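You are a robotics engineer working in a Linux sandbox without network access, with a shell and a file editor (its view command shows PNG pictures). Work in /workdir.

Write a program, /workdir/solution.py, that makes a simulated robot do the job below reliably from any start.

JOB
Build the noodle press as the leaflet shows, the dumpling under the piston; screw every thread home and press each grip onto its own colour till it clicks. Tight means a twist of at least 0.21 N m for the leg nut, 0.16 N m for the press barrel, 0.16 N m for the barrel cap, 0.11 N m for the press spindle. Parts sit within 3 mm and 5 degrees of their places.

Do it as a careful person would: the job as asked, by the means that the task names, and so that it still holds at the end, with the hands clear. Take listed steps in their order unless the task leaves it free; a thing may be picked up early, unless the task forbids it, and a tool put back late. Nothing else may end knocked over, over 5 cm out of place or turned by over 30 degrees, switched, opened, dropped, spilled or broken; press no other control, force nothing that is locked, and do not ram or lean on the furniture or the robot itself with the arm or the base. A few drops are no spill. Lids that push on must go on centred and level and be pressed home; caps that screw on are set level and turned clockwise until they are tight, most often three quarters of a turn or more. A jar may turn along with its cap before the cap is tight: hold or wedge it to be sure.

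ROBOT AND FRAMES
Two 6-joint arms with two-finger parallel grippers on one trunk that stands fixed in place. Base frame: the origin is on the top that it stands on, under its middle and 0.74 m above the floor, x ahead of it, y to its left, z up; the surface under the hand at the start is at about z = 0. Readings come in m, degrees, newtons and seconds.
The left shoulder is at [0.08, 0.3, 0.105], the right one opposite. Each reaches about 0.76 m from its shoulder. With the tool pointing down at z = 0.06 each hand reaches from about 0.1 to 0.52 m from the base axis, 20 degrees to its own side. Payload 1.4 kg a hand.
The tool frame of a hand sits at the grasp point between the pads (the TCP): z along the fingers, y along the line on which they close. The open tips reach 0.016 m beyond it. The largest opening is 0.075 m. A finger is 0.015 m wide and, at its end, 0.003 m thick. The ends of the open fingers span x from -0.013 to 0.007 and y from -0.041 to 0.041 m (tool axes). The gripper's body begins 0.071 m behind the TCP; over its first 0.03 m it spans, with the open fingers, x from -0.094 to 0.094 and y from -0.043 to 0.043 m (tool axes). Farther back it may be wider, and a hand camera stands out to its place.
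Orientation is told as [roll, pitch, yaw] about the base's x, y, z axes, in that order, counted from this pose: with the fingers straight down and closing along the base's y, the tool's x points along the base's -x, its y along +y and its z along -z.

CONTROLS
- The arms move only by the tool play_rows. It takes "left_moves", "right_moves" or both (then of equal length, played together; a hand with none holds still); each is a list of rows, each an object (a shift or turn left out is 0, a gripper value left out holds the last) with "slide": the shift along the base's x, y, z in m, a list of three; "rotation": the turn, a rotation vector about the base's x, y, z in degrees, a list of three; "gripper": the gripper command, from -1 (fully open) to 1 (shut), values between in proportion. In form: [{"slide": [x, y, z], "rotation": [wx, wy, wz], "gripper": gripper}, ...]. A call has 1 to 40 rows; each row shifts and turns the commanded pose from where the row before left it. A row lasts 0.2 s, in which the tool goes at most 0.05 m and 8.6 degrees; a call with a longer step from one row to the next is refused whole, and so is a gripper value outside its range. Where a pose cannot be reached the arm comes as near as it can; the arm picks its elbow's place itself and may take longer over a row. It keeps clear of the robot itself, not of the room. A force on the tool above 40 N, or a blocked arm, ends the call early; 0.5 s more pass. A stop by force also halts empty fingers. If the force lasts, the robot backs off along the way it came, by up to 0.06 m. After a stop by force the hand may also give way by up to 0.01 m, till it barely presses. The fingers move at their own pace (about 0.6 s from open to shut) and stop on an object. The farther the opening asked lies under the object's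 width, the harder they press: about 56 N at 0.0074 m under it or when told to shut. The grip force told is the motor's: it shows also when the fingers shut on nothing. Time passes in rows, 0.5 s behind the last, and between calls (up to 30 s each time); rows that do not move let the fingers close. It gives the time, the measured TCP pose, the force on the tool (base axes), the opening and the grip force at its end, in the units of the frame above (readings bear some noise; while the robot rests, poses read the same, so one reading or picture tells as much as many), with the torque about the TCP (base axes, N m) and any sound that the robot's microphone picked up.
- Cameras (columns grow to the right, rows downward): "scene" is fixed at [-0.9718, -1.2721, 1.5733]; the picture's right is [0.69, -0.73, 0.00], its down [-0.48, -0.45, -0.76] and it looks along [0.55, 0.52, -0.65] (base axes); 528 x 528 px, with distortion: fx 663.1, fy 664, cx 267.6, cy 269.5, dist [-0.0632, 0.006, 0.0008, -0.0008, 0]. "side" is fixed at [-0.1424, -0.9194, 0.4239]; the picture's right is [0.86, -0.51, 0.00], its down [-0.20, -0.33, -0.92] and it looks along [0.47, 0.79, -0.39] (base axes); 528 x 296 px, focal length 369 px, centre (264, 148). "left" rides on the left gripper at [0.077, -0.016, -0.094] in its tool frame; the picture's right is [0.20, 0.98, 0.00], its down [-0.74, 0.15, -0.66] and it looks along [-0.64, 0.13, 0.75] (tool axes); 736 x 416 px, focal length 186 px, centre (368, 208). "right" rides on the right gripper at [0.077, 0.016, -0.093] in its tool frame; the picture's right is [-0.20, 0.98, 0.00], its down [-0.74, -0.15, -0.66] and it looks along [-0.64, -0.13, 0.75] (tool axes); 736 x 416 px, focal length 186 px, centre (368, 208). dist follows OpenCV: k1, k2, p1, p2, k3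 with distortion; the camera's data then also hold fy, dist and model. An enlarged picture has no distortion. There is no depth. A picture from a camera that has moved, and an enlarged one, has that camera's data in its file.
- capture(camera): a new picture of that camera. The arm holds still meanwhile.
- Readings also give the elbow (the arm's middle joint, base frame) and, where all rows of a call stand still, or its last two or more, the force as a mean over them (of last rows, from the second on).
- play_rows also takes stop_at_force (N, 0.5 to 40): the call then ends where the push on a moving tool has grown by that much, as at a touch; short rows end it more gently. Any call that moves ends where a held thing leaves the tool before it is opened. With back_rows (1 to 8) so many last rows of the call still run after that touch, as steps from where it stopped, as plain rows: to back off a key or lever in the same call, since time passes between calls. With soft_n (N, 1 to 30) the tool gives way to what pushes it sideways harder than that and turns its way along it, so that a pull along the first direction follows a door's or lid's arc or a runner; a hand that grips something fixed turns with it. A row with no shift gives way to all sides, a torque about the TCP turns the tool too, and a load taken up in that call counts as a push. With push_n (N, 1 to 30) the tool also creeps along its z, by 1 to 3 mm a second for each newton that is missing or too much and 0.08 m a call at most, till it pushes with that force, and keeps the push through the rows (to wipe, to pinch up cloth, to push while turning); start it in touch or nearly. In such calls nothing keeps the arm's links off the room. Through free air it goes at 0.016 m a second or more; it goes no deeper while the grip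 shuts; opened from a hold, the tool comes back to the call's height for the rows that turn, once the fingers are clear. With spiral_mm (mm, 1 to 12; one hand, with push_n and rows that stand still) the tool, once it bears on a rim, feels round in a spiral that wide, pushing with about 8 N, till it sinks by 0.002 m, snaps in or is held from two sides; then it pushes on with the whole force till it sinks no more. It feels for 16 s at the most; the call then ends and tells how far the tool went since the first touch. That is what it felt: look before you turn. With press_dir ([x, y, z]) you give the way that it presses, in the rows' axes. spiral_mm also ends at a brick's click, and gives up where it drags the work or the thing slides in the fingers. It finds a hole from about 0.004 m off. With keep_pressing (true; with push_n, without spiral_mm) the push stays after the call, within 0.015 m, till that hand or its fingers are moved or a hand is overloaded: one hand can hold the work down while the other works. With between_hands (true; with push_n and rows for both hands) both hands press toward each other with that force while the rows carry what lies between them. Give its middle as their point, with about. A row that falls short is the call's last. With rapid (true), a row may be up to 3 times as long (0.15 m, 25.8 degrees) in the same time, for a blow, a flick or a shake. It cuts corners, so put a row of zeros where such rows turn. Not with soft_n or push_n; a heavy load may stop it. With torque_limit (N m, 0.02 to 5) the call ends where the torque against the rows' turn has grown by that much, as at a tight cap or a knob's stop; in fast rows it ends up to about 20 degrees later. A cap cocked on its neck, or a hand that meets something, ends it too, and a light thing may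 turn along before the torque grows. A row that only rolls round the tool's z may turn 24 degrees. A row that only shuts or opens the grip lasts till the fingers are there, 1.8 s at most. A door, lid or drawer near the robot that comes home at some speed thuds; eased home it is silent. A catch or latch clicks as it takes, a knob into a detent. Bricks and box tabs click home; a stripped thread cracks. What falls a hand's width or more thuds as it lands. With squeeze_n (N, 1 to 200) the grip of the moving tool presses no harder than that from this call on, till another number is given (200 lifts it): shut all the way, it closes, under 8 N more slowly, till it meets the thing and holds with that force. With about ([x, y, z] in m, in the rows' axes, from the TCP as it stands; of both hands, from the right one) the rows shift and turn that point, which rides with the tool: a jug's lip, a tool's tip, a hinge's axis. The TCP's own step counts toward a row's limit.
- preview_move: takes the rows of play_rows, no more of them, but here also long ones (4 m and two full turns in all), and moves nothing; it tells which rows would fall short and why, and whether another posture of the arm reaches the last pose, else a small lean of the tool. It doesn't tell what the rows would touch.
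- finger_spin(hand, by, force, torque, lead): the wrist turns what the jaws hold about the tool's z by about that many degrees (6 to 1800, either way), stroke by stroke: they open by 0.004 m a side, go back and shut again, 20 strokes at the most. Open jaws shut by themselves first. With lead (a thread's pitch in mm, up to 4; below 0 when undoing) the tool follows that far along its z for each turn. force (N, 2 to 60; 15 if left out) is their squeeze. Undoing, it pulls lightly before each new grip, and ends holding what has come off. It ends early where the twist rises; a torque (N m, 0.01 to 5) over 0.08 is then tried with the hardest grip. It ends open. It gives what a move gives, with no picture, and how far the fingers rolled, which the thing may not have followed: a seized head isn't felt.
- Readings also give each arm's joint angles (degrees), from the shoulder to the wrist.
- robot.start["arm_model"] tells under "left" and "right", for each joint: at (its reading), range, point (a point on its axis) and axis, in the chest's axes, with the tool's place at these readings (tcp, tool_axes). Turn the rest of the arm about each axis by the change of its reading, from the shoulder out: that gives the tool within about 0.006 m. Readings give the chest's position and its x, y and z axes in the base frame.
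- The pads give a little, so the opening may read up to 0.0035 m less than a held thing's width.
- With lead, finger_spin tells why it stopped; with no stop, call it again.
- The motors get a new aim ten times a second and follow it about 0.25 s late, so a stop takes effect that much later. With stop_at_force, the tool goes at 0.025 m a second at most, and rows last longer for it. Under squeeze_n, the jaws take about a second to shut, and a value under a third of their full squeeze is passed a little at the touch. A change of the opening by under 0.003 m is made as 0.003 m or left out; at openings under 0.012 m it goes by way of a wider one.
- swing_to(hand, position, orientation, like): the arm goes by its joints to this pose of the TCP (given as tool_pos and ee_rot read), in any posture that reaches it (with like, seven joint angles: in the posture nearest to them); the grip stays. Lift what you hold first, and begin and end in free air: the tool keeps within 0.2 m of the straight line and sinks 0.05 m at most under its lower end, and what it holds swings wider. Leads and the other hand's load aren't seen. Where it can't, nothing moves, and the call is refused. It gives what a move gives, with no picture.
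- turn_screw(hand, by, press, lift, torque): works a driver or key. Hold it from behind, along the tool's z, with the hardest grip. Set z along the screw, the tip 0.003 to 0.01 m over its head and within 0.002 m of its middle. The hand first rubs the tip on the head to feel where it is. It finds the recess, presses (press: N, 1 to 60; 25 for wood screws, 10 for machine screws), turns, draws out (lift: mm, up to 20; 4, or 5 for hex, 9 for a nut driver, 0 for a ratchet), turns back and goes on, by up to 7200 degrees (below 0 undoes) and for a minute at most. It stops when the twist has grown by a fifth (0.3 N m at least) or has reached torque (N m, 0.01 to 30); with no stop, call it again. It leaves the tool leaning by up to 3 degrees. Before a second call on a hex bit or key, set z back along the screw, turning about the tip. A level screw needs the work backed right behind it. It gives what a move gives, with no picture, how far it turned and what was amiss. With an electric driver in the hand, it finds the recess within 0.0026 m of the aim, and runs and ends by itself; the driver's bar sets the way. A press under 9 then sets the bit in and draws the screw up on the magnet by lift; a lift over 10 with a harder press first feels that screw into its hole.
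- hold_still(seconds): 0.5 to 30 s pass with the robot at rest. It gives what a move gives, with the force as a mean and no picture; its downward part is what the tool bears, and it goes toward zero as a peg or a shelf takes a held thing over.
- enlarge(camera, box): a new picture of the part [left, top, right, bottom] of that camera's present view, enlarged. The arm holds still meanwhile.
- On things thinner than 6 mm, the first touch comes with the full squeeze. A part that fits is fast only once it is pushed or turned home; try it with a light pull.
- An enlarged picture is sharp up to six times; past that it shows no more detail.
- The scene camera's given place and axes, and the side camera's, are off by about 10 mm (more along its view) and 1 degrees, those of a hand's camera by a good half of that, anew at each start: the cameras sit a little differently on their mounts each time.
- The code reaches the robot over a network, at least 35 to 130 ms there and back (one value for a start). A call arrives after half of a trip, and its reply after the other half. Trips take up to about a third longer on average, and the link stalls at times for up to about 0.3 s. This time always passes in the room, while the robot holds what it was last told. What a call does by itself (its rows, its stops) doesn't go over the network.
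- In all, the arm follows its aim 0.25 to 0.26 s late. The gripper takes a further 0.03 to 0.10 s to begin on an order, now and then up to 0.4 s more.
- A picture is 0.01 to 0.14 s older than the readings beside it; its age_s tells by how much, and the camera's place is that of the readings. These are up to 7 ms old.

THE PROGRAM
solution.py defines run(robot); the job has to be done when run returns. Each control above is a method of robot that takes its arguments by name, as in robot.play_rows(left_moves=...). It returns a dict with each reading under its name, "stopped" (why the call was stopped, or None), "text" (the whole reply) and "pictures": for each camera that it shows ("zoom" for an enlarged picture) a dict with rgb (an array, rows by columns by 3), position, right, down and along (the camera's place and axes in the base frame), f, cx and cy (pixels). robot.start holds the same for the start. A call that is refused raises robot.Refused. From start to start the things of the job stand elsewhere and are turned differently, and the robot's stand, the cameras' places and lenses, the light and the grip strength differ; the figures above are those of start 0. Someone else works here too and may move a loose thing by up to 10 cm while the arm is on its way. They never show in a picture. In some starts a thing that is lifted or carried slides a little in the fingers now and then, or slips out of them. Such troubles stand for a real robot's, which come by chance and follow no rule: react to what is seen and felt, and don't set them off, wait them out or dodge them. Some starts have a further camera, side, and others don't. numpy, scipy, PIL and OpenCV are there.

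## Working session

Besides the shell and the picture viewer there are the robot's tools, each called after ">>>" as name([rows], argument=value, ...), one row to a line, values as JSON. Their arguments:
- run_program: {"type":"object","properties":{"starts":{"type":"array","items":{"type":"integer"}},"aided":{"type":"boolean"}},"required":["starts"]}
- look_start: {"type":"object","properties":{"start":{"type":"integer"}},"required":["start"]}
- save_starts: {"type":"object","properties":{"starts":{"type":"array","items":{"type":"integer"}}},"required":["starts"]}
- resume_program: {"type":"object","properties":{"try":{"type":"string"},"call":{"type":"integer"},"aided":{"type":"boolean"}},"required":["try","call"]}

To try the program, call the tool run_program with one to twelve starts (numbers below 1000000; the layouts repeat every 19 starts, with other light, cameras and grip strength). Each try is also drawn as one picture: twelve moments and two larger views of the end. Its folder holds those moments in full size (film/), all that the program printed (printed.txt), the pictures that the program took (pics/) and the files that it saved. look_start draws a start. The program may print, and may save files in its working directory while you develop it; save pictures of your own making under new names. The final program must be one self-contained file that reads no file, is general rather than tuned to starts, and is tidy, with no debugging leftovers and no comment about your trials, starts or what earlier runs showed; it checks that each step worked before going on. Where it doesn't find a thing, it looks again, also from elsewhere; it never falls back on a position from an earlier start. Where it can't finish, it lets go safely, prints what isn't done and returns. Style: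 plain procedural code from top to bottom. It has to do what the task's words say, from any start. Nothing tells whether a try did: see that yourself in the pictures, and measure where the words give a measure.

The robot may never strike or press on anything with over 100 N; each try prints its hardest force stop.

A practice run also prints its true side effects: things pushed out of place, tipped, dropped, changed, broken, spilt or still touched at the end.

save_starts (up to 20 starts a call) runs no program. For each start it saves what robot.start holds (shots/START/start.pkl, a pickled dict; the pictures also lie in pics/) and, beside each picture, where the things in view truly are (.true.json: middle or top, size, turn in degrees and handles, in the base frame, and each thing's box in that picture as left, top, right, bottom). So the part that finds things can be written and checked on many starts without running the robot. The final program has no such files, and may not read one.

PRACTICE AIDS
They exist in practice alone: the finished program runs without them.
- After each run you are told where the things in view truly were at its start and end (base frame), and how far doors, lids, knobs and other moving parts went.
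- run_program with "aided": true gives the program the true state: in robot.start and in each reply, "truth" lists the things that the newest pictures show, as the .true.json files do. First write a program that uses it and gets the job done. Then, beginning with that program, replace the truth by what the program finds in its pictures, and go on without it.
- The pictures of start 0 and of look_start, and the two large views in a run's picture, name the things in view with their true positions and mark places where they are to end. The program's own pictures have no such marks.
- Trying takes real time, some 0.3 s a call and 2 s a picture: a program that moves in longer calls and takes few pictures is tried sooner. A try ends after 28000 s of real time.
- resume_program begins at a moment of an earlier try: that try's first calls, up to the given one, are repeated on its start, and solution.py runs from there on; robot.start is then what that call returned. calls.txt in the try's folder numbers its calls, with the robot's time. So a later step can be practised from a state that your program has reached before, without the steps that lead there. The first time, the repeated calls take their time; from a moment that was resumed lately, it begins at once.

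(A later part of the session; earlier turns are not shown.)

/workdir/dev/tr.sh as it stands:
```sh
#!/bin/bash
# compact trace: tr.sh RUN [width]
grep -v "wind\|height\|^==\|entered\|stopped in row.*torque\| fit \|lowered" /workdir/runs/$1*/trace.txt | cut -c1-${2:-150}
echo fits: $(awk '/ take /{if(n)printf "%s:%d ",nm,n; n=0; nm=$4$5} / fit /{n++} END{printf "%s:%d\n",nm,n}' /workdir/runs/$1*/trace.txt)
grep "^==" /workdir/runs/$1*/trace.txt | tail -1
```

```bash
cd /workdir; cat src/p8_fitting.py src/p9_screwing.py
```

```text
# ---------------------------------------------------------------- putting parts in

ENTRIES = {
    # heights over the seat in mm at which the part meets its mouth and at which the hand has taken it far enough,
    # the radius of the fit (below 0 if the part has the hole), and the tilt in degrees with which it is worked in
    "dish": (3.5, 0, 40, 0),
    "leg": (22, 0, 9.9, 15),
    "plate": (25.6, 0, -4.75, 0),
    "nut": (15.6, 7, -4, 12),
    "die": (7, 0, 27, 6),
    "barrel": (7, 5.6, -31, 6),
    "dumpling": (75, 54, 21, 0),
    "piston": (39, 2, 24, 7),
    "cap": (10, 8, -28, 6),
    "spindle": (21, 18, 6, 0),
    "red grip": (17.7, 4, -3.8, 12),
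    "green grip": (17.7, 4, -3.8, 12),
}


def move_part(side, name, frames, pace=0.5, touch=False):
    """Takes the held part through these poses."""
    return play(side, joints_for(side, tool_for(name, frames)), pace, touch=touch)


def tipped(name, mouth, azimuth, shift, height, share=1.0):
    """The part over its mouth, tipped toward the azimuth, its lowest point that far past the wall and that high."""
    radius, tilt = ENTRIES[kind_of(name)][2:]
    toe = pose([abs(radius) * MM, 0, 0])
    return (mouth @ spin(2, azimuth) @ pose([np.sign(radius) * shift, 0, height]) @ toe @ spin(1, share * tilt * DEG)
            @ inverse(toe) @ spin(2, -azimuth))


def tip_in(side, name, mouth, azimuth):
    """Dips one edge of the part past the rim, slides it against the wall and stands the part up."""
    radius, tilt = ENTRIES[kind_of(name)][2:]
    aside, dip = min(3.5, 0.5 * abs(radius)) * MM, min(2.2, abs(radius) * tilt * DEG) * MM
    for height in (7 * MM, 2.5 * MM, -dip):
        move_part(side, name, tipped(name, mouth, azimuth, -aside, height))
    move_part(side, name, tipped(name, mouth, azimuth, 5 * MM, -dip), 0.08, touch=True)
    upright = [tipped(name, mouth, azimuth, 4.5 * MM, -dip - (1 - share) * 2 * MM, share) for share in (0.5, 0)]
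    move_part(side, name, np.array([*upright, mouth @ raised(-5 * MM)]), 0.3, touch=True)


def tipping_ways(side, name, mouth):
    """The azimuths toward which the part can be tipped, the easiest first; a grip must not push the spindle loose."""
    azimuths = np.arange(45, 405, 90 if kind_of(name) == "leg" else 30) * DEG
    if "grip" in name:
        pushes = -(mouth @ spin(2, azimuths))[:, :3, 0]
        azimuths = azimuths[np.cross((mouth - where("spindle"))[:3, 3], pushes)[:, 2] < 0.012]
    tools = tool_for(name, np.array([[tipped(name, mouth, one, shift, -2 * MM) for one in azimuths] for shift in (-4 * MM, 6 * MM)]))
    costs = path_cost(side, tools)
    room = clearance(side, joints_for(side, tools[0]), arms[side]["gap"])
    return [azimuths[index] for index in np.argsort(costs) if costs[index] < np.inf and room[index] > -0.5 * MM]


def work_down(side, name, frame):
    """Lowers a part that has entered, and rocks a leg or the plate where it jams on the way."""
    lower(side, name, frame)
    for _ in range(3 * (kind_of(name) in ("leg", "plate"))):
        jammed = 2 * MM < miss_of(name, frame)[2] < (ENTRIES[kind_of(name)][0] - 4) * MM
        if not jammed or height_over_table(where(side), CAMERA_BALLS) < 4 * MM:
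            return
        angles = np.linspace(0, 4 * np.pi, 25)[1:]
        sway = np.c_[np.cos(angles), np.sin(angles), -angles / 8, np.sin(angles), np.cos(angles), np.sin(angles / 2)]
        move_part(side, name, where(name) @ nudge(sway * spread(2, 2, 1.5, 1)), 0.25, touch=True)
        lower(side, name, frame)


def slack_of(name):
    """How far off its seat's axis a part may seem to be when it has gone in."""
    return {"dish": 3.5, "dumpling": 4, "piston": 2}.get(name, 1.4) * MM


def aim_at(side, name, mouth, attempt, felt):
    """Where to try the mouth this time; pictures err most along the line of sight, which the rim's felt height shows."""
    sight = mouth[:3, 3] - where(side + " camera")[:3, 3]
    sight /= length(sight)
    unsure = min(attempt, 4) / 4
    deeper = felt * sight[2] / max(sight[2] ** 2, 0.25) * chance.uniform(1 - unsure, 1) + chance.normal() * unsure * 0.8 * MM
    aside = chance.normal(size=6) * unsure * spread(0.5, 0, 0, min(1.5, 0.04 / parts[name]["girth"]))
    return pose(deeper * sight) @ mouth @ nudge(aside)


def push_in(side, name, mouth):
    """Centres the part over the mouth and lowers it straight; a level hand, as on a grip, gives way the most."""
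    move_part(side, name, mouth @ raised(5 * MM))
    settle(side, tool_for(name, mouth @ raised(2 * MM)), 0.7 * MM)
    move_part(side, name, mouth @ raised((-8 if "grip" in name else -4.5) * MM), 0.05, touch=True)
    if name == "spindle":
        move_part(side, name, mouth @ raised(-4 * MM) @ spin(2, -np.array([5, 10, 15, 20]) * DEG), 0.5, touch=True)


def holds_fast(side):
    """Pulls lightly, and tells whether the held part has caught in its thread."""
    heights = []
    for _ in range(3):
        slide_to(side, raised(2.5 * MM) @ where(side), 0.1, touch=True)
        heights.append(where(side)[2, 3])
    if heights[-1] - heights[0] > 3 * MM:
        return False
    slide_to(side, raised(-1 * MM) @ where(side), 0.1, touch=True)
    return True


def enter(side, name, holder, seat):
    """Works the held part into the mouth over its seat, as far as the hand can take it; tells whether it went in."""
    height, enough, _, tilt = ENTRIES[kind_of(name)]
    shallow = height - enough < 3.2
    by_turns = shallow or "grip" in name
    felt = 0.0
    for attempt in range(8):
        mouth = aim_at(side, name, where(holder) @ seat @ raised(height * MM), attempt, felt)
        if strain(side, tool_for(name, mouth @ raised(-5 * MM))) == np.inf:
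            break
        ways = tipping_ways(side, name, mouth) if tilt and not (by_turns and attempt % 2 == 0) else []
        if ways:
            tip_in(side, name, mouth, ways[attempt // (1 + by_turns) % min(len(ways), 4)])
        else:
            push_in(side, name, mouth)
        doubt("base", spread(0.4, 0, 0, 0.2))
        for needed in (2.5 * MM, 0.8 * MM):
            if miss_of(name, mouth)[2] < -needed and not shallow:
                work_down(side, name, where(holder) @ seat @ raised(enough * MM))
                if miss_of(name, mouth)[2] < -6.5 * MM and length(miss_of(name, mouth)[:2]) < 5 * MM:
                    return True
            look_at_fit(side, name, holder, seat)
            mouth = where(holder) @ seat @ raised(height * MM)
            miss = miss_of(name, mouth)
            centred = length(miss[:2]) < slack_of(name) * (1 + attempt / 6)
            if centred and name != "spindle" and miss[2] < (0 if shallow else -min(6, 0.6 * (height - enough))) * MM:
                return True
            if shallow or not centred or miss[2] > -0.8 * MM:
                break
        if shallow and length(miss[:2]) < 4 * MM and holds_fast(side):
            return True
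        felt = np.clip(miss[2] + 0.4 * MM, -2 * MM, 2 * MM)
        slide_to(side, raised(8 * MM - miss_of(name, mouth)[2]) @ where(side), 0.2)
        look_at_fit(side, name, holder, seat)
    slide_to(side, raised(0.025) @ where(side), 0.2)
    return False


def look_at_fit(side, name, holder, seat):
    around = np.vstack([corners_of(name), apply(where(holder) @ seat, parts[name]["corners"])])
    matches = inspect(side, holder, name, around=around)
    if rig["base astray"] and matches[0] < SEEN:
        lose("base")
        raise Trouble("the base is no longer where it was")
    check_held(side, name, matches[1])


# ---------------------------------------------------------------- screwing

THREADS = {  # the pitch in mm, and the grasps for turning
    "nut": (1.25, [((0, 0), (12,), 27, (0,), 0, 0)]),
    "barrel": (2, [((0, 0), (36,), 55, (0,), 0, 0)]),
    "cap": (2, [((0, 0), (3,), 62, (0,), 0, 0)]),
    "spindle": (4, [((x, 0), (55.5,), 16.5, (0, 180), tilt, abs(tilt) / 45 + abs(x) / 40)
                    for x in (0, -17, 17) for tilt in (-42, -32, -22, -12, 0, 12, 22, 32, 42)]),
}
TIGHT = 0.5  # N m: more than any of the threads needs, by more than the joints' friction adds to the reading
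STROKE_STEP = 5 * DEG
NIP = 3 * DEG


def pitch_of(name):
    """How far the part sinks as it is turned by one radian."""
    return THREADS[kind_of(name)][0] * MM / (2 * np.pi)


def sweeps_of(free):
    """How far clockwise a stroke can go from each step of a full turn, given at which steps the hand is free."""
    sweeps, count = np.zeros(free.shape), free.shape[-1]
    for index in range(2 * count - 1, -1, -1):
        sweeps[..., index % count] = free[..., index % count] * (sweeps[..., (index + 1) % count] + STROKE_STEP)
    return sweeps - STROKE_STEP


def joints_round(side, name, grasps):
    return joints_for(side, where(name) @ spin(2, -np.arange(0, 2 * np.pi, STROKE_STEP)) @ grasps[..., None, :, :])


def free_sweeps(side, name, grasp, gap):
    joints = joints_round(side, name, grasp)
    return sweeps_of((joint_room(joints) > 4 * DEG) & (clearance(side, joints, gap, skip=[name, OTHER[side]]) > 0))


def plan_stroke(side, name):
    """The grasp, in the part's frame, from which the hand can turn the part farthest."""
    grasps, widths, dislikes = grasps_of(THREADS[kind_of(name)][1])
    starts = slice(1 if parts[name]["repeats"] else None)
    if name == "spindle":
        balls = moved_balls(grasps, np.vstack([hand_balls(widths[0] + more) for more in (5 * MM, OPENING)]))
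        rooms = distance_to(parts[name], balls[..., :3].reshape(-1, 3)).reshape(len(grasps), -1) - balls[..., 3]
        dislikes = dislikes + 9 * (rooms.min(axis=1) < 0.4 * MM)
    bounds = sweeps_of(joint_room(joints_round(side, name, grasps)) > 4 * DEG)[:, starts].max(axis=1) - 0.3 * dislikes
    best = {"worth": -np.inf}
    for number in np.argsort(-bounds)[:12]:
        if bounds[number] > best["worth"]:
            sweeps = free_sweeps(side, name, grasps[number], open_gap(widths[number]))[starts]
            plan = {"grasp": spin(2, -sweeps.argmax() * STROKE_STEP) @ grasps[number], "width": widths[number],
                    "sweep": sweeps.max(), "worth": sweeps.max() - 0.3 * dislikes[number]}
            best = max(best, plan, key=lambda one: one["worth"])
    return best


def wind(side, name, angle, pace, lead=0.0, **options):
    """Turns the part on clockwise, the motors being ahead by the lead; tells how far it went and what stopped it."""
    frame, tool, joints = where(name), where(side), arms[side]["joints"]
    angles = lead + np.linspace(0, angle, 3 + int(abs(angle) / STROKE_STEP))[1:]
    tools = frame @ raised(-angles * pitch_of(name)) @ spin(2, -angles) @ inverse(frame) @ tool
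    stopped = play(side, joints_for(side, tools), pace, touch=True, **options)
    if arms[side]["gap"] < 10 * MM:
        lose(name)
        raise Trouble("the fingers did not close on it")
    rough = (joints - arms[side]["joints"])[[0, 5]].sum()
    done = rough - heading(spin(2, rough) @ where(side) @ inverse(tool))
    if belief["parent"][name] != side:
        belief["value"][name] = belief["value"][name] @ raised(-done * pitch_of(name)) @ spin(2, -done)
        doubt(name, spread(0.05, 0.3, 0.1, 4))
    return done, stopped


def swing_back(side, name, plan):
    """Opens the hand and takes it to the stroke's start: round the part if that way is free."""
    here, gap, start = inverse(where(name)) @ where(side), open_gap(plan["width"]), where(name) @ plan["grasp"]
    angle = heading(plan["grasp"] @ inverse(here)) % (2 * np.pi)
    angle -= 2 * np.pi * (angle > 300 * DEG)
    shares = np.linspace(0, 1, 3 + int(abs(angle) / STROKE_STEP))[1:]
    joints = joints_for(side, where(name) @ spin(2, shares * angle) @ between(here, spin(2, -angle) @ plan["grasp"], shares))
    smooth = np.abs(np.diff(joints, axis=0)).max() < 25 * DEG
    if smooth and length(apply(here, PAD) - apply(plan["grasp"], PAD)) < 0.03 and clearance(side, joints, gap)[len(joints) // 8:].min() > -0.5 * MM:
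        stopped = play(side, joints, 2.4, gap=gap, squeeze_n=200)
    else:
        set_gap(side, max(gap, arms[side]["gap"]), squeeze_n=200)
        get_clear(side)
        set_gap(side, gap)
        stopped = not come_to(side, start)
    if stopped:
        raise Trouble("the hand could not get round it")
    miss = miss_of(side, start)
    if abs(miss[2]) > 1.5 * MM or length(miss[:2]) > 3 * MM:
        settle(side, start, 1.5 * MM)


def twist_on(side, name):
    """The torque with which the hand turns the part clockwise about its own axis."""
    return (arms[side]["torque"] + np.cross((where(side) - where(name))[:3, 3], arms[side]["force"]))[2]


def tighten(side, name, sweep, twist=TIGHT):
    """Turns the seated part on in small steps, with the hardest grip; tells whether the twist was reached."""
    set_gap(side, 0, squeeze_n=200)
    lead = 0.0
    for _ in range(min(round(sweep / NIP), 20)):
        done, stopped = wind(side, name, NIP, 0.3, lead)
        lead += NIP - done
        if stopped or twist_on(side, name) > twist:
            return not stopped
    return False


def note_coaxial(name, holder, seat):
    """Takes in that the part is on its seat's axis, at whatever height and turn."""
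    here = inverse(where(holder) @ seat) @ where(name)
    constrain(name, holder, seat @ raised(here[2, 3]) @ spin(2, heading(here)), spread(0.3, 100, 0.5, 100))


def height_in_thread(side, name, holder, seat):
    """Looks at the part and tells how far it is above its seat."""
    confirm(side, name)
    miss = miss_of(name, where(holder) @ seat)
    if length(miss[:2]) > 2.5 * MM or lean(inverse(where(holder) @ seat) @ where(name)) > 4 * DEG:
        raise Trouble("it does not sit in its thread")
    note_coaxial(name, holder, seat)
    return miss[2]


def screw_home(side, name, holder, seat):
    """Turns a part that sits in its thread, stroke by stroke, till it is seated and tight."""
    if plan_stroke(OTHER[side], name)["worth"] > 1.3 * max(plan_stroke(side, name)["worth"], 0) + 15 * DEG:
        withdraw(side)
        side = OTHER[side]
    park(OTHER[side])
    travel_left = ENTRIES[kind_of(name)][1] * MM / pitch_of(name) + 4 * np.pi
    stopped = None
    for stroke in range(60):
        if stroke % 2 == 0 or stopped or name == "spindle":
            height = height_in_thread(side, name, holder, seat)
        plan = plan_stroke(side, name)
        if plan["worth"] < 5 * DEG or travel_left < 0:
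            break
        swing_back(side, name, plan)
        if stopped and height < 2.5 * MM:
            if tighten(side, name, plan["sweep"]):
                withdraw(side)
                return
            stopped, travel_left = None, travel_left - np.pi
            continue
        squeeze = np.clip(0.54 / plan["width"], 9, 20)
        done, stopped = wind(side, name, plan["sweep"], 2.4, gap=0, squeeze_n=squeeze, torque_limit=0.13)
        travel_left -= max(done, np.pi / 2)
        if stopped:
            set_gap(side, open_gap(plan["width"]), squeeze_n=200)
    raise Trouble("it did not come tight")
```

```bash
cd /workdir; cat src/p4_sight.py; sed -n 1,154p src/p1_arm.py
```

```text
# ---------------------------------------------------------------- fitting parts to pictures

EDGE_WAYS = 8


def hues(rgb):
    """For each pixel: how much redder than green, greener than blue and how bright it is."""
    red, green, blue = np.moveaxis(np.log(cv2.GaussianBlur(rgb, (0, 0), 0.8).astype(np.float32) + 6), -1, 0)
    return np.dstack([red - green, green - blue, (red + green + blue) / 3])


def colour_masks(rgb, table):
    warm, yellow, bright = np.moveaxis(hues(rgb) - table, -1, 0)
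    red, green = (warm > 0.35) & (yellow < 0.08), warm < -0.3
    brown = (warm > 0.3) & (yellow < 1.3 * warm) & ~red
    brass = (yellow > 0.4) & ~brown & ~green
    strong = red | green | brown | brass
    dark = (bright < -0.7) & (yellow < 0) & ~strong
    return {"red": red, "green": green, "brown": brown, "brass": brass, "dark": dark, "warm": red | brown | brass,
            "pale": ((yellow < -0.08) | dark | (bright > 0.3)) & ~strong, "shiny": red | brown | brass | (bright < -1.2),
            "white": yellow < 0.035}


def edge_maps(edges, angle):
    """For each direction, the distance from every pixel to an edge that runs so."""
    running_so = [edges & (np.cos(2 * (angle - way)) > 0.7) for way in np.arange(EDGE_WAYS) * np.pi / EDGE_WAYS]
    return np.minimum([cv2.distanceTransform((~one).astype(np.uint8), cv2.DIST_L2, 3) for one in running_so], 99)


def prepare(side, shot):
    """A picture with its colours and edges."""
    image = cv2.GaussianBlur(np.log(shot["rgb"].astype(np.float32) + 25), (0, 0), 0.8)
    dx, dy = (cv2.Sobel(image, cv2.CV_32F, *order, scale=1 / 8) for order in ((1, 0), (0, 1)))
    xx, xy, yy = ((a * b).mean(axis=2) for a, b in ((dx, dx), (dx, dy), (dy, dy)))
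    strength, angle = np.sqrt(xx + yy), 0.5 * np.arctan2(2 * xy, xx - yy)
    faint = max(0.012, 2.5 * np.median(strength))
    gradient = [(1000 * strength * f(angle)).astype(np.int16) for f in (np.cos, np.sin)]
    edges = cv2.Canny(*gradient, 1000 * faint, 1500 * faint, L2gradient=True) > 0
    return {"side": side, "rgb": shot["rgb"], "image": image, "faint": faint, "edges": edges, "angle": angle,
            "distances": edge_maps(edges, angle), "masks": colour_masks(shot["rgb"], arms[side]["table"]),
            "f": shot["f"], "centre": np.array([shot["cx"], shot["cy"]]) - 0.5, "size": np.array(image.shape[1::-1])}


def pixels_of(picture, seen):
    """Where points given in the camera's frame show."""
    return picture["f"] * seen[..., :2] / np.maximum(seen[..., 2:], 1e-3) + picture["centre"]


def inside(picture, pixels, border=3):
    return ((pixels > border) & (pixels < picture["size"] - 1 - border)).all(axis=-1)


def hidden_by_robot(side, eye, points):
    hidden = np.zeros(len(points), bool)
    for arm in SIDES:
        balls = arm_balls(arm, arms[arm]["joints"], arms[arm]["gap"])[2 * len(FINGER_BALLS):]
        hidden |= behind_balls(balls[length(balls[:, :3] - eye) > balls[:, 3] + 0.03], eye, points)
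        for mirror in (1, -1):
            into = pose([0, -arms[arm]["gap"] / 2, 0]) @ np.diag([1, mirror, 1, 1]) @ inverse(where(arm))
            start = apply(into, eye)
            hidden |= behind_solid(FINGER, start, apply(into, points) - start, 0.995, 1.0 * MM)
    return hidden


def hidden_by_parts(eye, points, skip=()):
    hidden = np.zeros(len(points), bool)
    for name, model in parts.items():
        frame = where(name)
        ball = np.r_[apply(frame, model["middle"]), model["radius"]]
        behind = behind_balls(ball[None], eye, eye + 9 * (points - eye)) & ~hidden
        if name not in skip and behind.any():
            hidden[behind] = behind_part(model, apply(inverse(frame), eye), apply(inverse(frame), points[behind]))
    return hidden


def soft_edges(samples, pixels):
    """Of the dumpling's edges only its outline and its flat ends show."""
    sides = ConvexHull(pixels).equations
    outermost = (pixels @ sides[:, :2].T + sides[:, 2]).max(axis=1) > -0.005 * np.ptp(pixels, axis=0).max()
    return outermost | (np.abs(samples[:, 2] - 18 * MM) > 17.9 * MM)


def squashed(name, samples):
    """The dumpling's edge samples as the fingers flatten it, if they hold it."""
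    if belief["parent"][name] not in SIDES:
        return samples
    closing = belief["value"][name][1, :3]
    lost = 1 - min((arms[belief["parent"][name]]["gap"] + MM) / 0.042, 1)
    return samples - lost * np.outer((samples[:, :3] - parts[name]["middle"]) @ closing, np.r_[closing, 0, 0, 0])


def visible_edges(name, picture):
    frame, camera = where(name), where(picture["side"] + " camera")
    samples, numbers = outline(parts[name], apply(inverse(frame), camera[:3, 3]))
    points = apply(frame, samples[:, :3])
    pixels = pixels_of(picture, apply(inverse(camera), points))
    shown = inside(picture, pixels)
    if name == "dumpling" and shown.any():
        shown &= soft_edges(samples, pixels)
        samples = squashed(name, samples)
    if shown.any():
        shown[shown] = ~(hidden_by_robot(picture["side"], camera[:3, 3], apply(frame, samples[shown, :3]))
                         | hidden_by_parts(camera[:3, 3], points[shown]))
    return samples[shown], np.unique(numbers[shown], return_inverse=True)[1]


def project_edges(picture, frame, samples):
    """The samples' pixels, normals, spacing, pixels a metre, and how they move along the normals with the pose."""
    seen, steps = apply(frame, samples[:, :3]), samples[:, 3:] @ frame[:3, :3].T
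    slants, scale = seen[:, :2] / seen[:, 2:], picture["f"] / seen[:, 2]
    steps = (steps[:, :2] - slants * steps[:, 2:]) * scale[:, None]
    spacing = length(steps) + 1e-9
    normals = np.c_[-steps[:, 1], steps[:, 0]] / spacing[:, None]
    pushes = (np.c_[normals, -(normals * slants).sum(axis=1)] * scale[:, None]) @ frame[:3, :3]
    return pixels_of(picture, seen), normals, spacing, scale, np.c_[pushes, np.cross(samples[:, :3], pushes)]


def spots_of(picture, pixels):
    spots = np.clip(np.round(pixels).astype(int), 0, picture["size"] - 1)
    return spots[..., 1], spots[..., 0]


def colour_distances(picture, name):
    """How far each pixel lies off the part's colour; pale steel mirrors the room, so any colour may be its own."""
    colour = SHAPES[kind_of(name)]["colour"]
    if colour == "pale" and name != "dumpling":
        return np.zeros(picture["size"][::-1], np.float32)
    mask = picture["masks"][{"green": "green", "dark": "pale", "brass": "shiny", "pale": "white"}.get(colour, "warm")]
    return np.clip(cv2.distanceTransform((~mask).astype(np.uint8), cv2.DIST_L2, 3) - 2, 0, 99)


def edge_distances(picture, pixels, normals, off_colour):
    ways = np.round(np.arctan2(normals[:, 1], normals[:, 0]) * EDGE_WAYS / np.pi).astype(int) % EDGE_WAYS
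    spots = spots_of(picture, pixels)
    return np.where(inside(picture, pixels, 0), picture["distances"][(ways, *spots)] + off_colour[spots], 99)


def nearest_edges(picture, pixels, normals, width):
    """The offset along each normal to the likeliest edge, and that edge's strength."""
    offsets = np.arange(-int(2.5 * width) - 3, int(2.5 * width) + 4)
    profiles = 0
    for aside in (-1.2, 0, 1.2):
        spots = (pixels + aside * normals[:, ::-1] * [1, -1])[:, None] + offsets[:, None] * normals[:, None]
        profiles = profiles + cv2.remap(picture["image"], spots.astype(np.float32), None, cv2.INTER_LINEAR,
                                        borderMode=cv2.BORDER_REPLICATE) / 3
    slopes = np.sqrt((((profiles[:, 2:] - profiles[:, :-2]) / 2) ** 2).mean(axis=2))
    before, peak, after = slopes[:, :-2], slopes[:, 1:-1], slopes[:, 2:]
    real = (peak >= before) & (peak > after) & (peak > 0.7 * picture["faint"])
    scores = real * np.minimum(peak, 0.08) ** 0.7 * np.exp(-0.5 * (offsets[2:-2] / width) ** 2)
    best = np.arange(len(pixels)), scores.argmax(axis=1)
    shift = 0.5 * (before - after)[best] / np.minimum((before - 2 * peak + after)[best], -1e-9)
    return offsets[2:-2][best[1]] + np.clip(shift, -0.5, 0.5), (peak * real)[best]


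def search_edges(picture, frame, samples, root, off_colour):
    """The pose, as a multiple of its spread, that lays most samples on edges."""
    samples = samples[::1 + len(samples) // 160]
    _, normals, spacing, scale, moves = project_edges(picture, frame, samples)
    weights = np.minimum(spacing, 6) / np.minimum(spacing, 6).sum()
    finest = max(1.0, 0.15 * MM * scale.mean())
    best, width = np.zeros(6), 1.5 * np.eye(6)
    for _ in range(12):
        reach = np.sqrt(weights @ length(moves @ root @ width) ** 2)
        if reach < finest:
            break
        tries = best + np.vstack([np.zeros(6), chance.normal(size=(500, 6))]) @ width.T
        pixels = pixels_of(picture, apply(frame @ nudge(tries @ root.T), samples[:, :3]))
        near = max(finest, reach / 6)
        scores = 1 / (1 + (edge_distances(picture, pixels, normals, off_colour) / near) ** 2) @ weights
        scores -= 0.5 * (off_colour[spots_of(picture, pixels)] > near) @ weights + 0.004 * length(tries) ** 2
        elite = tries[np.argsort(-scores)[:20]]
        best = elite[0]
        width = np.linalg.cholesky(0.7 * np.cov(elite.T) + 0.08 * width @ width.T)
    return best


def fit(name, picture):
    """Fits a part's edges to the picture within its present doubt; None where too little of it shows."""
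    camera = picture["side"] + " camera"
    samples, numbers = visible_edges(name, picture)
    if len(samples) < 20:
        return None
    frame, rows = inverse(where(camera)) @ where(name), relative_sensitivity(name, camera)
    if np.minimum(project_edges(picture, frame, samples)[2], 6).sum() < 50:
        return None
    blur, grain = np.array((0.4, 0.45) if name == "dumpling" else (0.05, 0.17)) * MM
    blur += 0.1 * length(frame[:3, 3]) / picture["f"]
    floor = np.repeat([blur, blur / parts[name]["radius"]], 3)
    depth = np.r_[inverse(frame)[:3, 3] - parts[name]["middle"], 0, 0, 0] * 0.25 * MM / parts[name]["girth"]
    root = np.linalg.cholesky(rows @ belief["cover"] @ rows.T + np.diag(floor**2) + np.outer(depth, depth))
    off_colour = colour_distances(picture, name)
    found = np.r_[search_edges(picture, frame, samples, root, off_colour), np.zeros(numbers.max() + 1)]
    for width in (3.0, 2.2, 1.7, 1.3, 1.3):
        pixels, normals, spacing, scale, moves = project_edges(picture, frame @ nudge(root @ found[:6]), samples)
        near = max(1.0, grain * scale.mean())
        offsets, strengths = nearest_edges(picture, pixels, normals, width * near)
        strengths *= off_colour[spots_of(picture, pixels + offsets[:, None] * normals)] < near
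        biases = np.eye(numbers.max() + 1)[numbers] * (0.15 * MM * scale + 0.1)[:, None]
        misses = offsets - biases @ found[6:]
        shown = np.minimum(spacing, 6) * inside(picture, pixels)
        weights = shown / 6 * np.minimum(strengths / 0.05, 1) / (1 + (misses / (0.5 * width * near)) ** 2) ** 2
        design = np.c_[moves @ root, biases]
        weighted = design.T * weights / (0.6 * near) ** 2
        cover = np.linalg.inv(weighted @ design + np.eye(len(found)))
        found = cover @ weighted @ (misses + design @ found)
    match = shown @ ((strengths > picture["faint"]) & (np.abs(offsets) < 1.2 * near)) / (shown.sum() + 1e-9)
    match **= 1.5 if name == "dumpling" else 1
    return {"match": match, "surprise": length(found[:6]), "extent": shown.sum(), "change": root @ found[:6],
            "update": (rows, root, found[:6], cover[:6, :6])}


def best_fit(name, picture, tries=3):
    return max(filter(None, (fit(name, picture) for _ in range(tries))), key=lambda result: result["match"], default=None)


def fit_loosely(name, picture, deviations, turns=(np.eye(4),) * 3):
    """A fit that allows for the part, or the whole press, having shifted; "start" tells the belief that it needs."""
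    value, cover, results = belief["value"][name], belief["cover"], []
    for turned_so in turns:
        belief["value"][name], belief["cover"] = turned_so @ value, cover.copy()
        loosen(name, deviations)
        if name in rig["done"] and parts[name]["radius"] > 0.03:
            loosen("base", spread(2.5, 0, 0, 1))
        result = fit(name, picture)
        results += [result | {"start": (belief["value"][name], belief["cover"])}] if result else []
    belief["value"][name], belief["cover"] = value, cover
    return max(results, key=lambda result: result["match"], default=None)


def shifts_of(name):
    """How a part may have moved unseen on what holds it, each with the match under which that is suspected."""
    holder, angles = belief["parent"][name], np.linspace(-36, 36, 6) * DEG
    shifts = [(0.6, spread(2, 2, 2, 2) if holder else spread(3, 0.3, 0.3, 1.5))]
    if holder in SIDES:
        slid = np.array([4 * MM, 0.5 * MM, 4 * MM, 1 * DEG, 6 * DEG, 1 * DEG])
        shifts.append((0.8, slid, pose(PAD) @ spin(1, angles) @ pose(-PAD)))
    if holder is None and name in rig["last seen"]:
        shifts.append((0.65, spread(4, 4, 6, 4)))
    if holder == "cap":
        shifts.append((0.5, spread(0.5, 0.5, 0.5, 6), spin(2, 1.3 * angles)))
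    return shifts


def sunken(name, change):
    """Whether that change would put a part deeper into what it goes on than it can be."""
    seats = [height for part, holder, height in STEPS if part == name and holder == belief["parent"][name]]
    return any((belief["value"][name] @ nudge(change))[2, 3] < (height - 4) * MM for height in seats)


def track(name, picture):
    """Corrects the belief by one part in one picture and tells how well it matched; None if it doesn't show."""
    unsure = deviations_of(name, picture["side"] + " camera")[:3].max() > 2 * MM
    result = best_fit(name, picture, 4 if unsure else 1)
    if result is None:
        return None
    for suspect, *shift in shifts_of(name):
        if (result["match"] < suspect or result["surprise"] > 4.5) and result["extent"] > 150:
            loose = fit_loosely(name, picture, *shift)
            needed = result["match"] + (0.12 if result["surprise"] < 4.5 else -0.03)
            if loose and loose["match"] > max(needed, 0.5) and loose["extent"] > 0.7 * result["extent"]:
                result, (belief["value"][name], belief["cover"]) = loose, loose["start"]
    if name == "base":
        rig["base astray"] = result["match"] < 0.2 and result["extent"] > 300
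    if result["surprise"] > 5.5 and result["match"] > 0.7 and result["extent"] > 300 and not sunken(name, result["change"]):
        doubt(name, np.abs(result["change"]) / 2)
        result = best_fit(name, picture) or result
    if result["surprise"] > 5.5 or sunken(name, result["change"]):
        return min(result["match"], 0.29)
    if result["match"] > (0.4 if result["extent"] > 200 else 0.6):
        absorb(*result["update"])
    return result["match"]


def track_all(picture, first=()):
    """Tracks the named parts, then the others from the largest in the picture down."""
    eye = where(picture["side"] + " camera")[:3, 3]
    others = [name for name in parts if parts[name]["edges"] and name not in first]
    others.sort(key=lambda name: (name in ("leaflet", "rack"), length(middle_of(name) - eye) / parts[name]["radius"]))
    return {name: track(name, picture) for name in [*first, *others]}
"""Builds the noodle press of the leaflet with two arms and their hand cameras.

One Kalman filter holds the arms' calibration and the pose of every part. It is fed by
fitting the parts' edges in the hand cameras' pictures. Lengths are in m, angles in radians.
"""

import re

import cv2
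import numpy as np
from scipy.spatial import ConvexHull
from scipy.spatial.transform import Rotation

DEG = np.pi / 180
MM = 0.001
UP = np.array([0.0, 0.0, 1.0])
SIDES = ("left", "right")
OTHER = {"left": "right", "right": "left"}
chance = np.random.default_rng(1)


# ---------------------------------------------------------------- poses

def turn(vector):
    return Rotation.from_rotvec(vector).as_matrix()


def turn_vector(axes):
    return Rotation.from_matrix(axes).as_rotvec()


def pose(position=(0, 0, 0), axes=np.eye(3)):
    position = np.asarray(position, float)
    frame = np.zeros(np.broadcast_shapes(position.shape[:-1], axes.shape[:-2]) + (4, 4))
    frame[..., :3, :3], frame[..., :3, 3], frame[..., 3, 3] = axes, position, 1
    return frame


def spin(axis, angle):
    """The turn about the x, y or z axis (0, 1, 2) as a pose."""
    frame = np.zeros(np.shape(angle) + (4, 4)) + np.eye(4)
    a, b = (axis + 1) % 3, (axis + 2) % 3
    frame[..., a, a] = frame[..., b, b] = np.cos(angle)
    frame[..., b, a], frame[..., a, b] = np.sin(angle), -np.sin(angle)
    return frame


def raised(height):
    return pose(np.multiply.outer(height, UP))


def inverse(frame):
    axes = np.swapaxes(frame[..., :3, :3], -1, -2)
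    return pose(-(axes @ frame[..., :3, 3:])[..., 0], axes)


def apply(frame, points):
    points = np.asarray(points, float)
    shift = frame[..., None, :3, 3] if points.ndim > 1 else frame[..., :3, 3]
    return points @ np.swapaxes(frame[..., :3, :3], -1, -2) + shift


def nudge(twist):
    return pose(twist[..., :3], turn(twist[..., 3:]))


def twist_of(frame):
    return np.concatenate([frame[..., :3, 3], turn_vector(frame[..., :3, :3])], axis=-1)


def adjoint(frame):
    """Carries a small motion given in the frame's own axes over to its parent's."""
    result = np.zeros((6, 6))
    result[:3, :3] = result[3:, 3:] = frame[:3, :3]
    result[:3, 3:] = np.cross(frame[:3, 3], frame[:3, :3].T).T
    return result


def between(first, last, shares):
    """Poses on the straight way from one pose to another."""
    return first @ nudge(np.multiply.outer(shares, twist_of(inverse(first) @ last)))


def length(vectors):
    return np.linalg.norm(vectors, axis=-1)


def lean(frame):
    return np.arccos(np.clip(frame[..., 2, 2], -1, 1))


def heading(frame):
    return np.arctan2(frame[..., 1, 0], frame[..., 0, 0])


# ---------------------------------------------------------------- the arms as they are drawn

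ROOT = {"left": np.array([0.06, 0.3, 0.105]), "right": np.array([0.06, -0.3, 0.105])}
LINKS = np.array([[0, 0, 0], [0.02, 0, 0], [0, 0, 0.264], [0.245, 0, 0.06], [0, 0, -0.074], [0, 0, 0]])
LINK_MASS = np.array([0, 1.4, 0.95, 0.4, 0.35, 0.6])
LINK_MIDDLE = np.array([[0, 0, 0], [0, 0, 0.132], [0.13, 0, 0.05], [0, 0, -0.06], [0, 0, -0.01], [0, 0, -0.07]])
JOINT_AXIS = (2, 1, 1, 1, 0, 2)
JOINT_LOW = np.array([-170, -86, -86, -176, -72, -116]) * DEG
JOINT_HIGH = np.array([170, 116, 83, -3, 72, 116]) * DEG
DOWNWARD = spin(1, np.pi)
WRIST_TO_TOOL = pose([-0.044, 0, -0.1663]) @ DOWNWARD
WIDEST = 0.075


def chain(joints):
    """The six links' frames and the tool's, seen from the arm's root."""
    frames = [np.eye(4)]
    for index in range(6):
        frames.append(frames[-1] @ pose(LINKS[index]) @ spin(JOINT_AXIS[index], joints[..., index]))
    return np.stack(frames[1:] + [frames[-1] @ WRIST_TO_TOOL], axis=-3)


def solve_chain(tool):
    """The joint angles for tool poses seen from the arm's root; NaN where they are too far."""
    wrist = tool @ inverse(WRIST_TO_TOOL)
    swing = np.arctan2(wrist[..., 1, 3], wrist[..., 0, 3])
    local = spin(2, -swing) @ wrist
    pitch = np.arctan2(local[..., 0, 2], local[..., 2, 2])
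    tilt = -np.arcsin(np.clip(local[..., 1, 2], -1, 1))
    roll = np.arctan2(local[..., 1, 0], local[..., 1, 1])
    out = local[..., 0, 3] - LINKS[1, 0] - LINKS[4, 2] * np.sin(pitch)
    up = local[..., 2, 3] - LINKS[4, 2] * np.cos(pitch)
    upper, fore, span = LINKS[2, 2], length(LINKS[3]), np.hypot(out, up)
    span = np.where((span > 0.08) & (span < upper + fore - 0.004), span, np.nan)
    shoulder = np.arctan2(out, up) - np.arccos((upper**2 + span**2 - fore**2) / (2 * upper * span))
    elbow = np.arccos((span**2 - upper**2 - fore**2) / (2 * upper * fore)) - np.arctan2(LINKS[3, 0], LINKS[3, 2])
    return np.stack([swing, shoulder, elbow, pitch - shoulder - elbow, tilt, roll], axis=-1)


def joint_room(joints):
    """How far the nearest joint is from its stop; below zero for what can't be reached."""
    return np.nan_to_num(np.minimum(joints - JOINT_LOW, JOINT_HIGH - joints).min(axis=-1), nan=-9.0)


def gravity_torques(joints):
    frames = chain(joints)[..., :6, :, :]
    middles = (frames[..., :3, :3] @ LINK_MIDDLE[..., None])[..., 0] + frames[..., :3, 3]
    torques = []
    for index, axis in enumerate(JOINT_AXIS):
        lever = LINK_MASS[index:] @ (middles[..., index:, :] - frames[..., index, None, :3, 3])
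        torques.append((np.cross(lever, -9.81 * UP) * frames[..., index, :3, axis]).sum(axis=-1))
    return np.stack(torques, axis=-1)


def camera_mount(side):
    mirror = 1 if side == "left" else -1
    right, along = np.array([0.2028 * mirror, 0.9792, 0]), np.array([-0.6428, 0.1332 * mirror, 0.7544])
    axes = Rotation.from_matrix(np.c_[right, np.cross(along, right), along]).as_matrix()
    return pose([0.0775, -0.016 * mirror, -0.093], axes)
```

```bash
cd /workdir; grep -n "def behind_balls" -A12 src/p2_shapes.py; grep -n "CAMERA_BALLS\|^PAD\|^FINGER" src/p2_shapes.py; dev/tr.sh 095_start13 200 | grep -v "comb \|way round" | sed -n 1,200p | cut -c1-190 | grep -n "nut 3" | head -40
```

```text
217:def behind_balls(balls, eye, points):
218-    rays, offsets = points - eye, balls[:, :3] - eye
219-    along = rays @ offsets.T / length(rays)[:, None]
220-    across = length(offsets) ** 2 - along**2
221-    return ((along > 0) & (along < length(rays)[:, None]) & (across < balls[:, 3] ** 2)).any(axis=1)
222-
223-
224-def outline(model, eye):
225-    """The edge samples of a part as seen from the eye, and the number of the edge that each lies on."""
226-    edges = list(model["edges"])
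227-    for x, y, r0, z0, r1, z1 in model["walls"]:
228-        cosine = (r0 + (r1 - r0) / (z1 - z0) * (eye[2] - z0)) / np.hypot(eye[0] - x, eye[1] - y)
229-        if abs(cosine) < 0.999:
134:PAD = np.array([0, 0, 9 * MM])
135:FINGER = faces_of(np.array(
149:FINGER_BALLS = finger_balls()
152:CAMERA_BALLS = np.array([(10, 0, -118, 16), (45, 0, -115, 16), (85, -16, -108, 20), (85, 16, -108, 20)]) * MM
164:    return np.vstack([finger, finger * [1, -1, 1, 1], PALM_BALLS, CAMERA_BALLS])
21:[471 t611] take nut 3 left cost 5.01 placing 1.44 tilt 45 [ 0.46  -0.223  0.   ]
22:nut 3: the fingers did not close on it
23:[506 t672] find nut 3
24:   [515 t692] looked from elsewhere nut 3 0.80 [([0.478, 0.165], -122.0, 1, 0.101)]
25:[515 t692] found nut 3 [0.477 0.16  0.102] lean 2 [([0.478, 0.165], -122.0, 1, 0.101)]
26:   [518 t700] looked from elsewhere nut 3 0.60 [([0.478, 0.165], -122.0, 1, 0.101)]
27:nut 3: the fingers did not close on it
28:[529 t722] find nut 3
29:   [535 t730] looked from elsewhere nut 3 0.62 [([0.48, 0.165], 94.0, 0, 0.101)]
30:[535 t730] found nut 3 [0.478 0.159 0.101] lean 1 [([0.48, 0.165], 94.0, 0, 0.101)]
31:nut 3: the hand could not get round it
32:   [541 t740] looked from elsewhere nut 3 0.67 [([0.48, 0.165], 94.0, 0, 0.101)]
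33:   [585 t852] tighten nut 3 [-19.0, -89.0, 149.0, 2.0]
35:[600 t873] DONE nut 3 [([0.479, 0.164], -73.0, 0, 0.094)]
```

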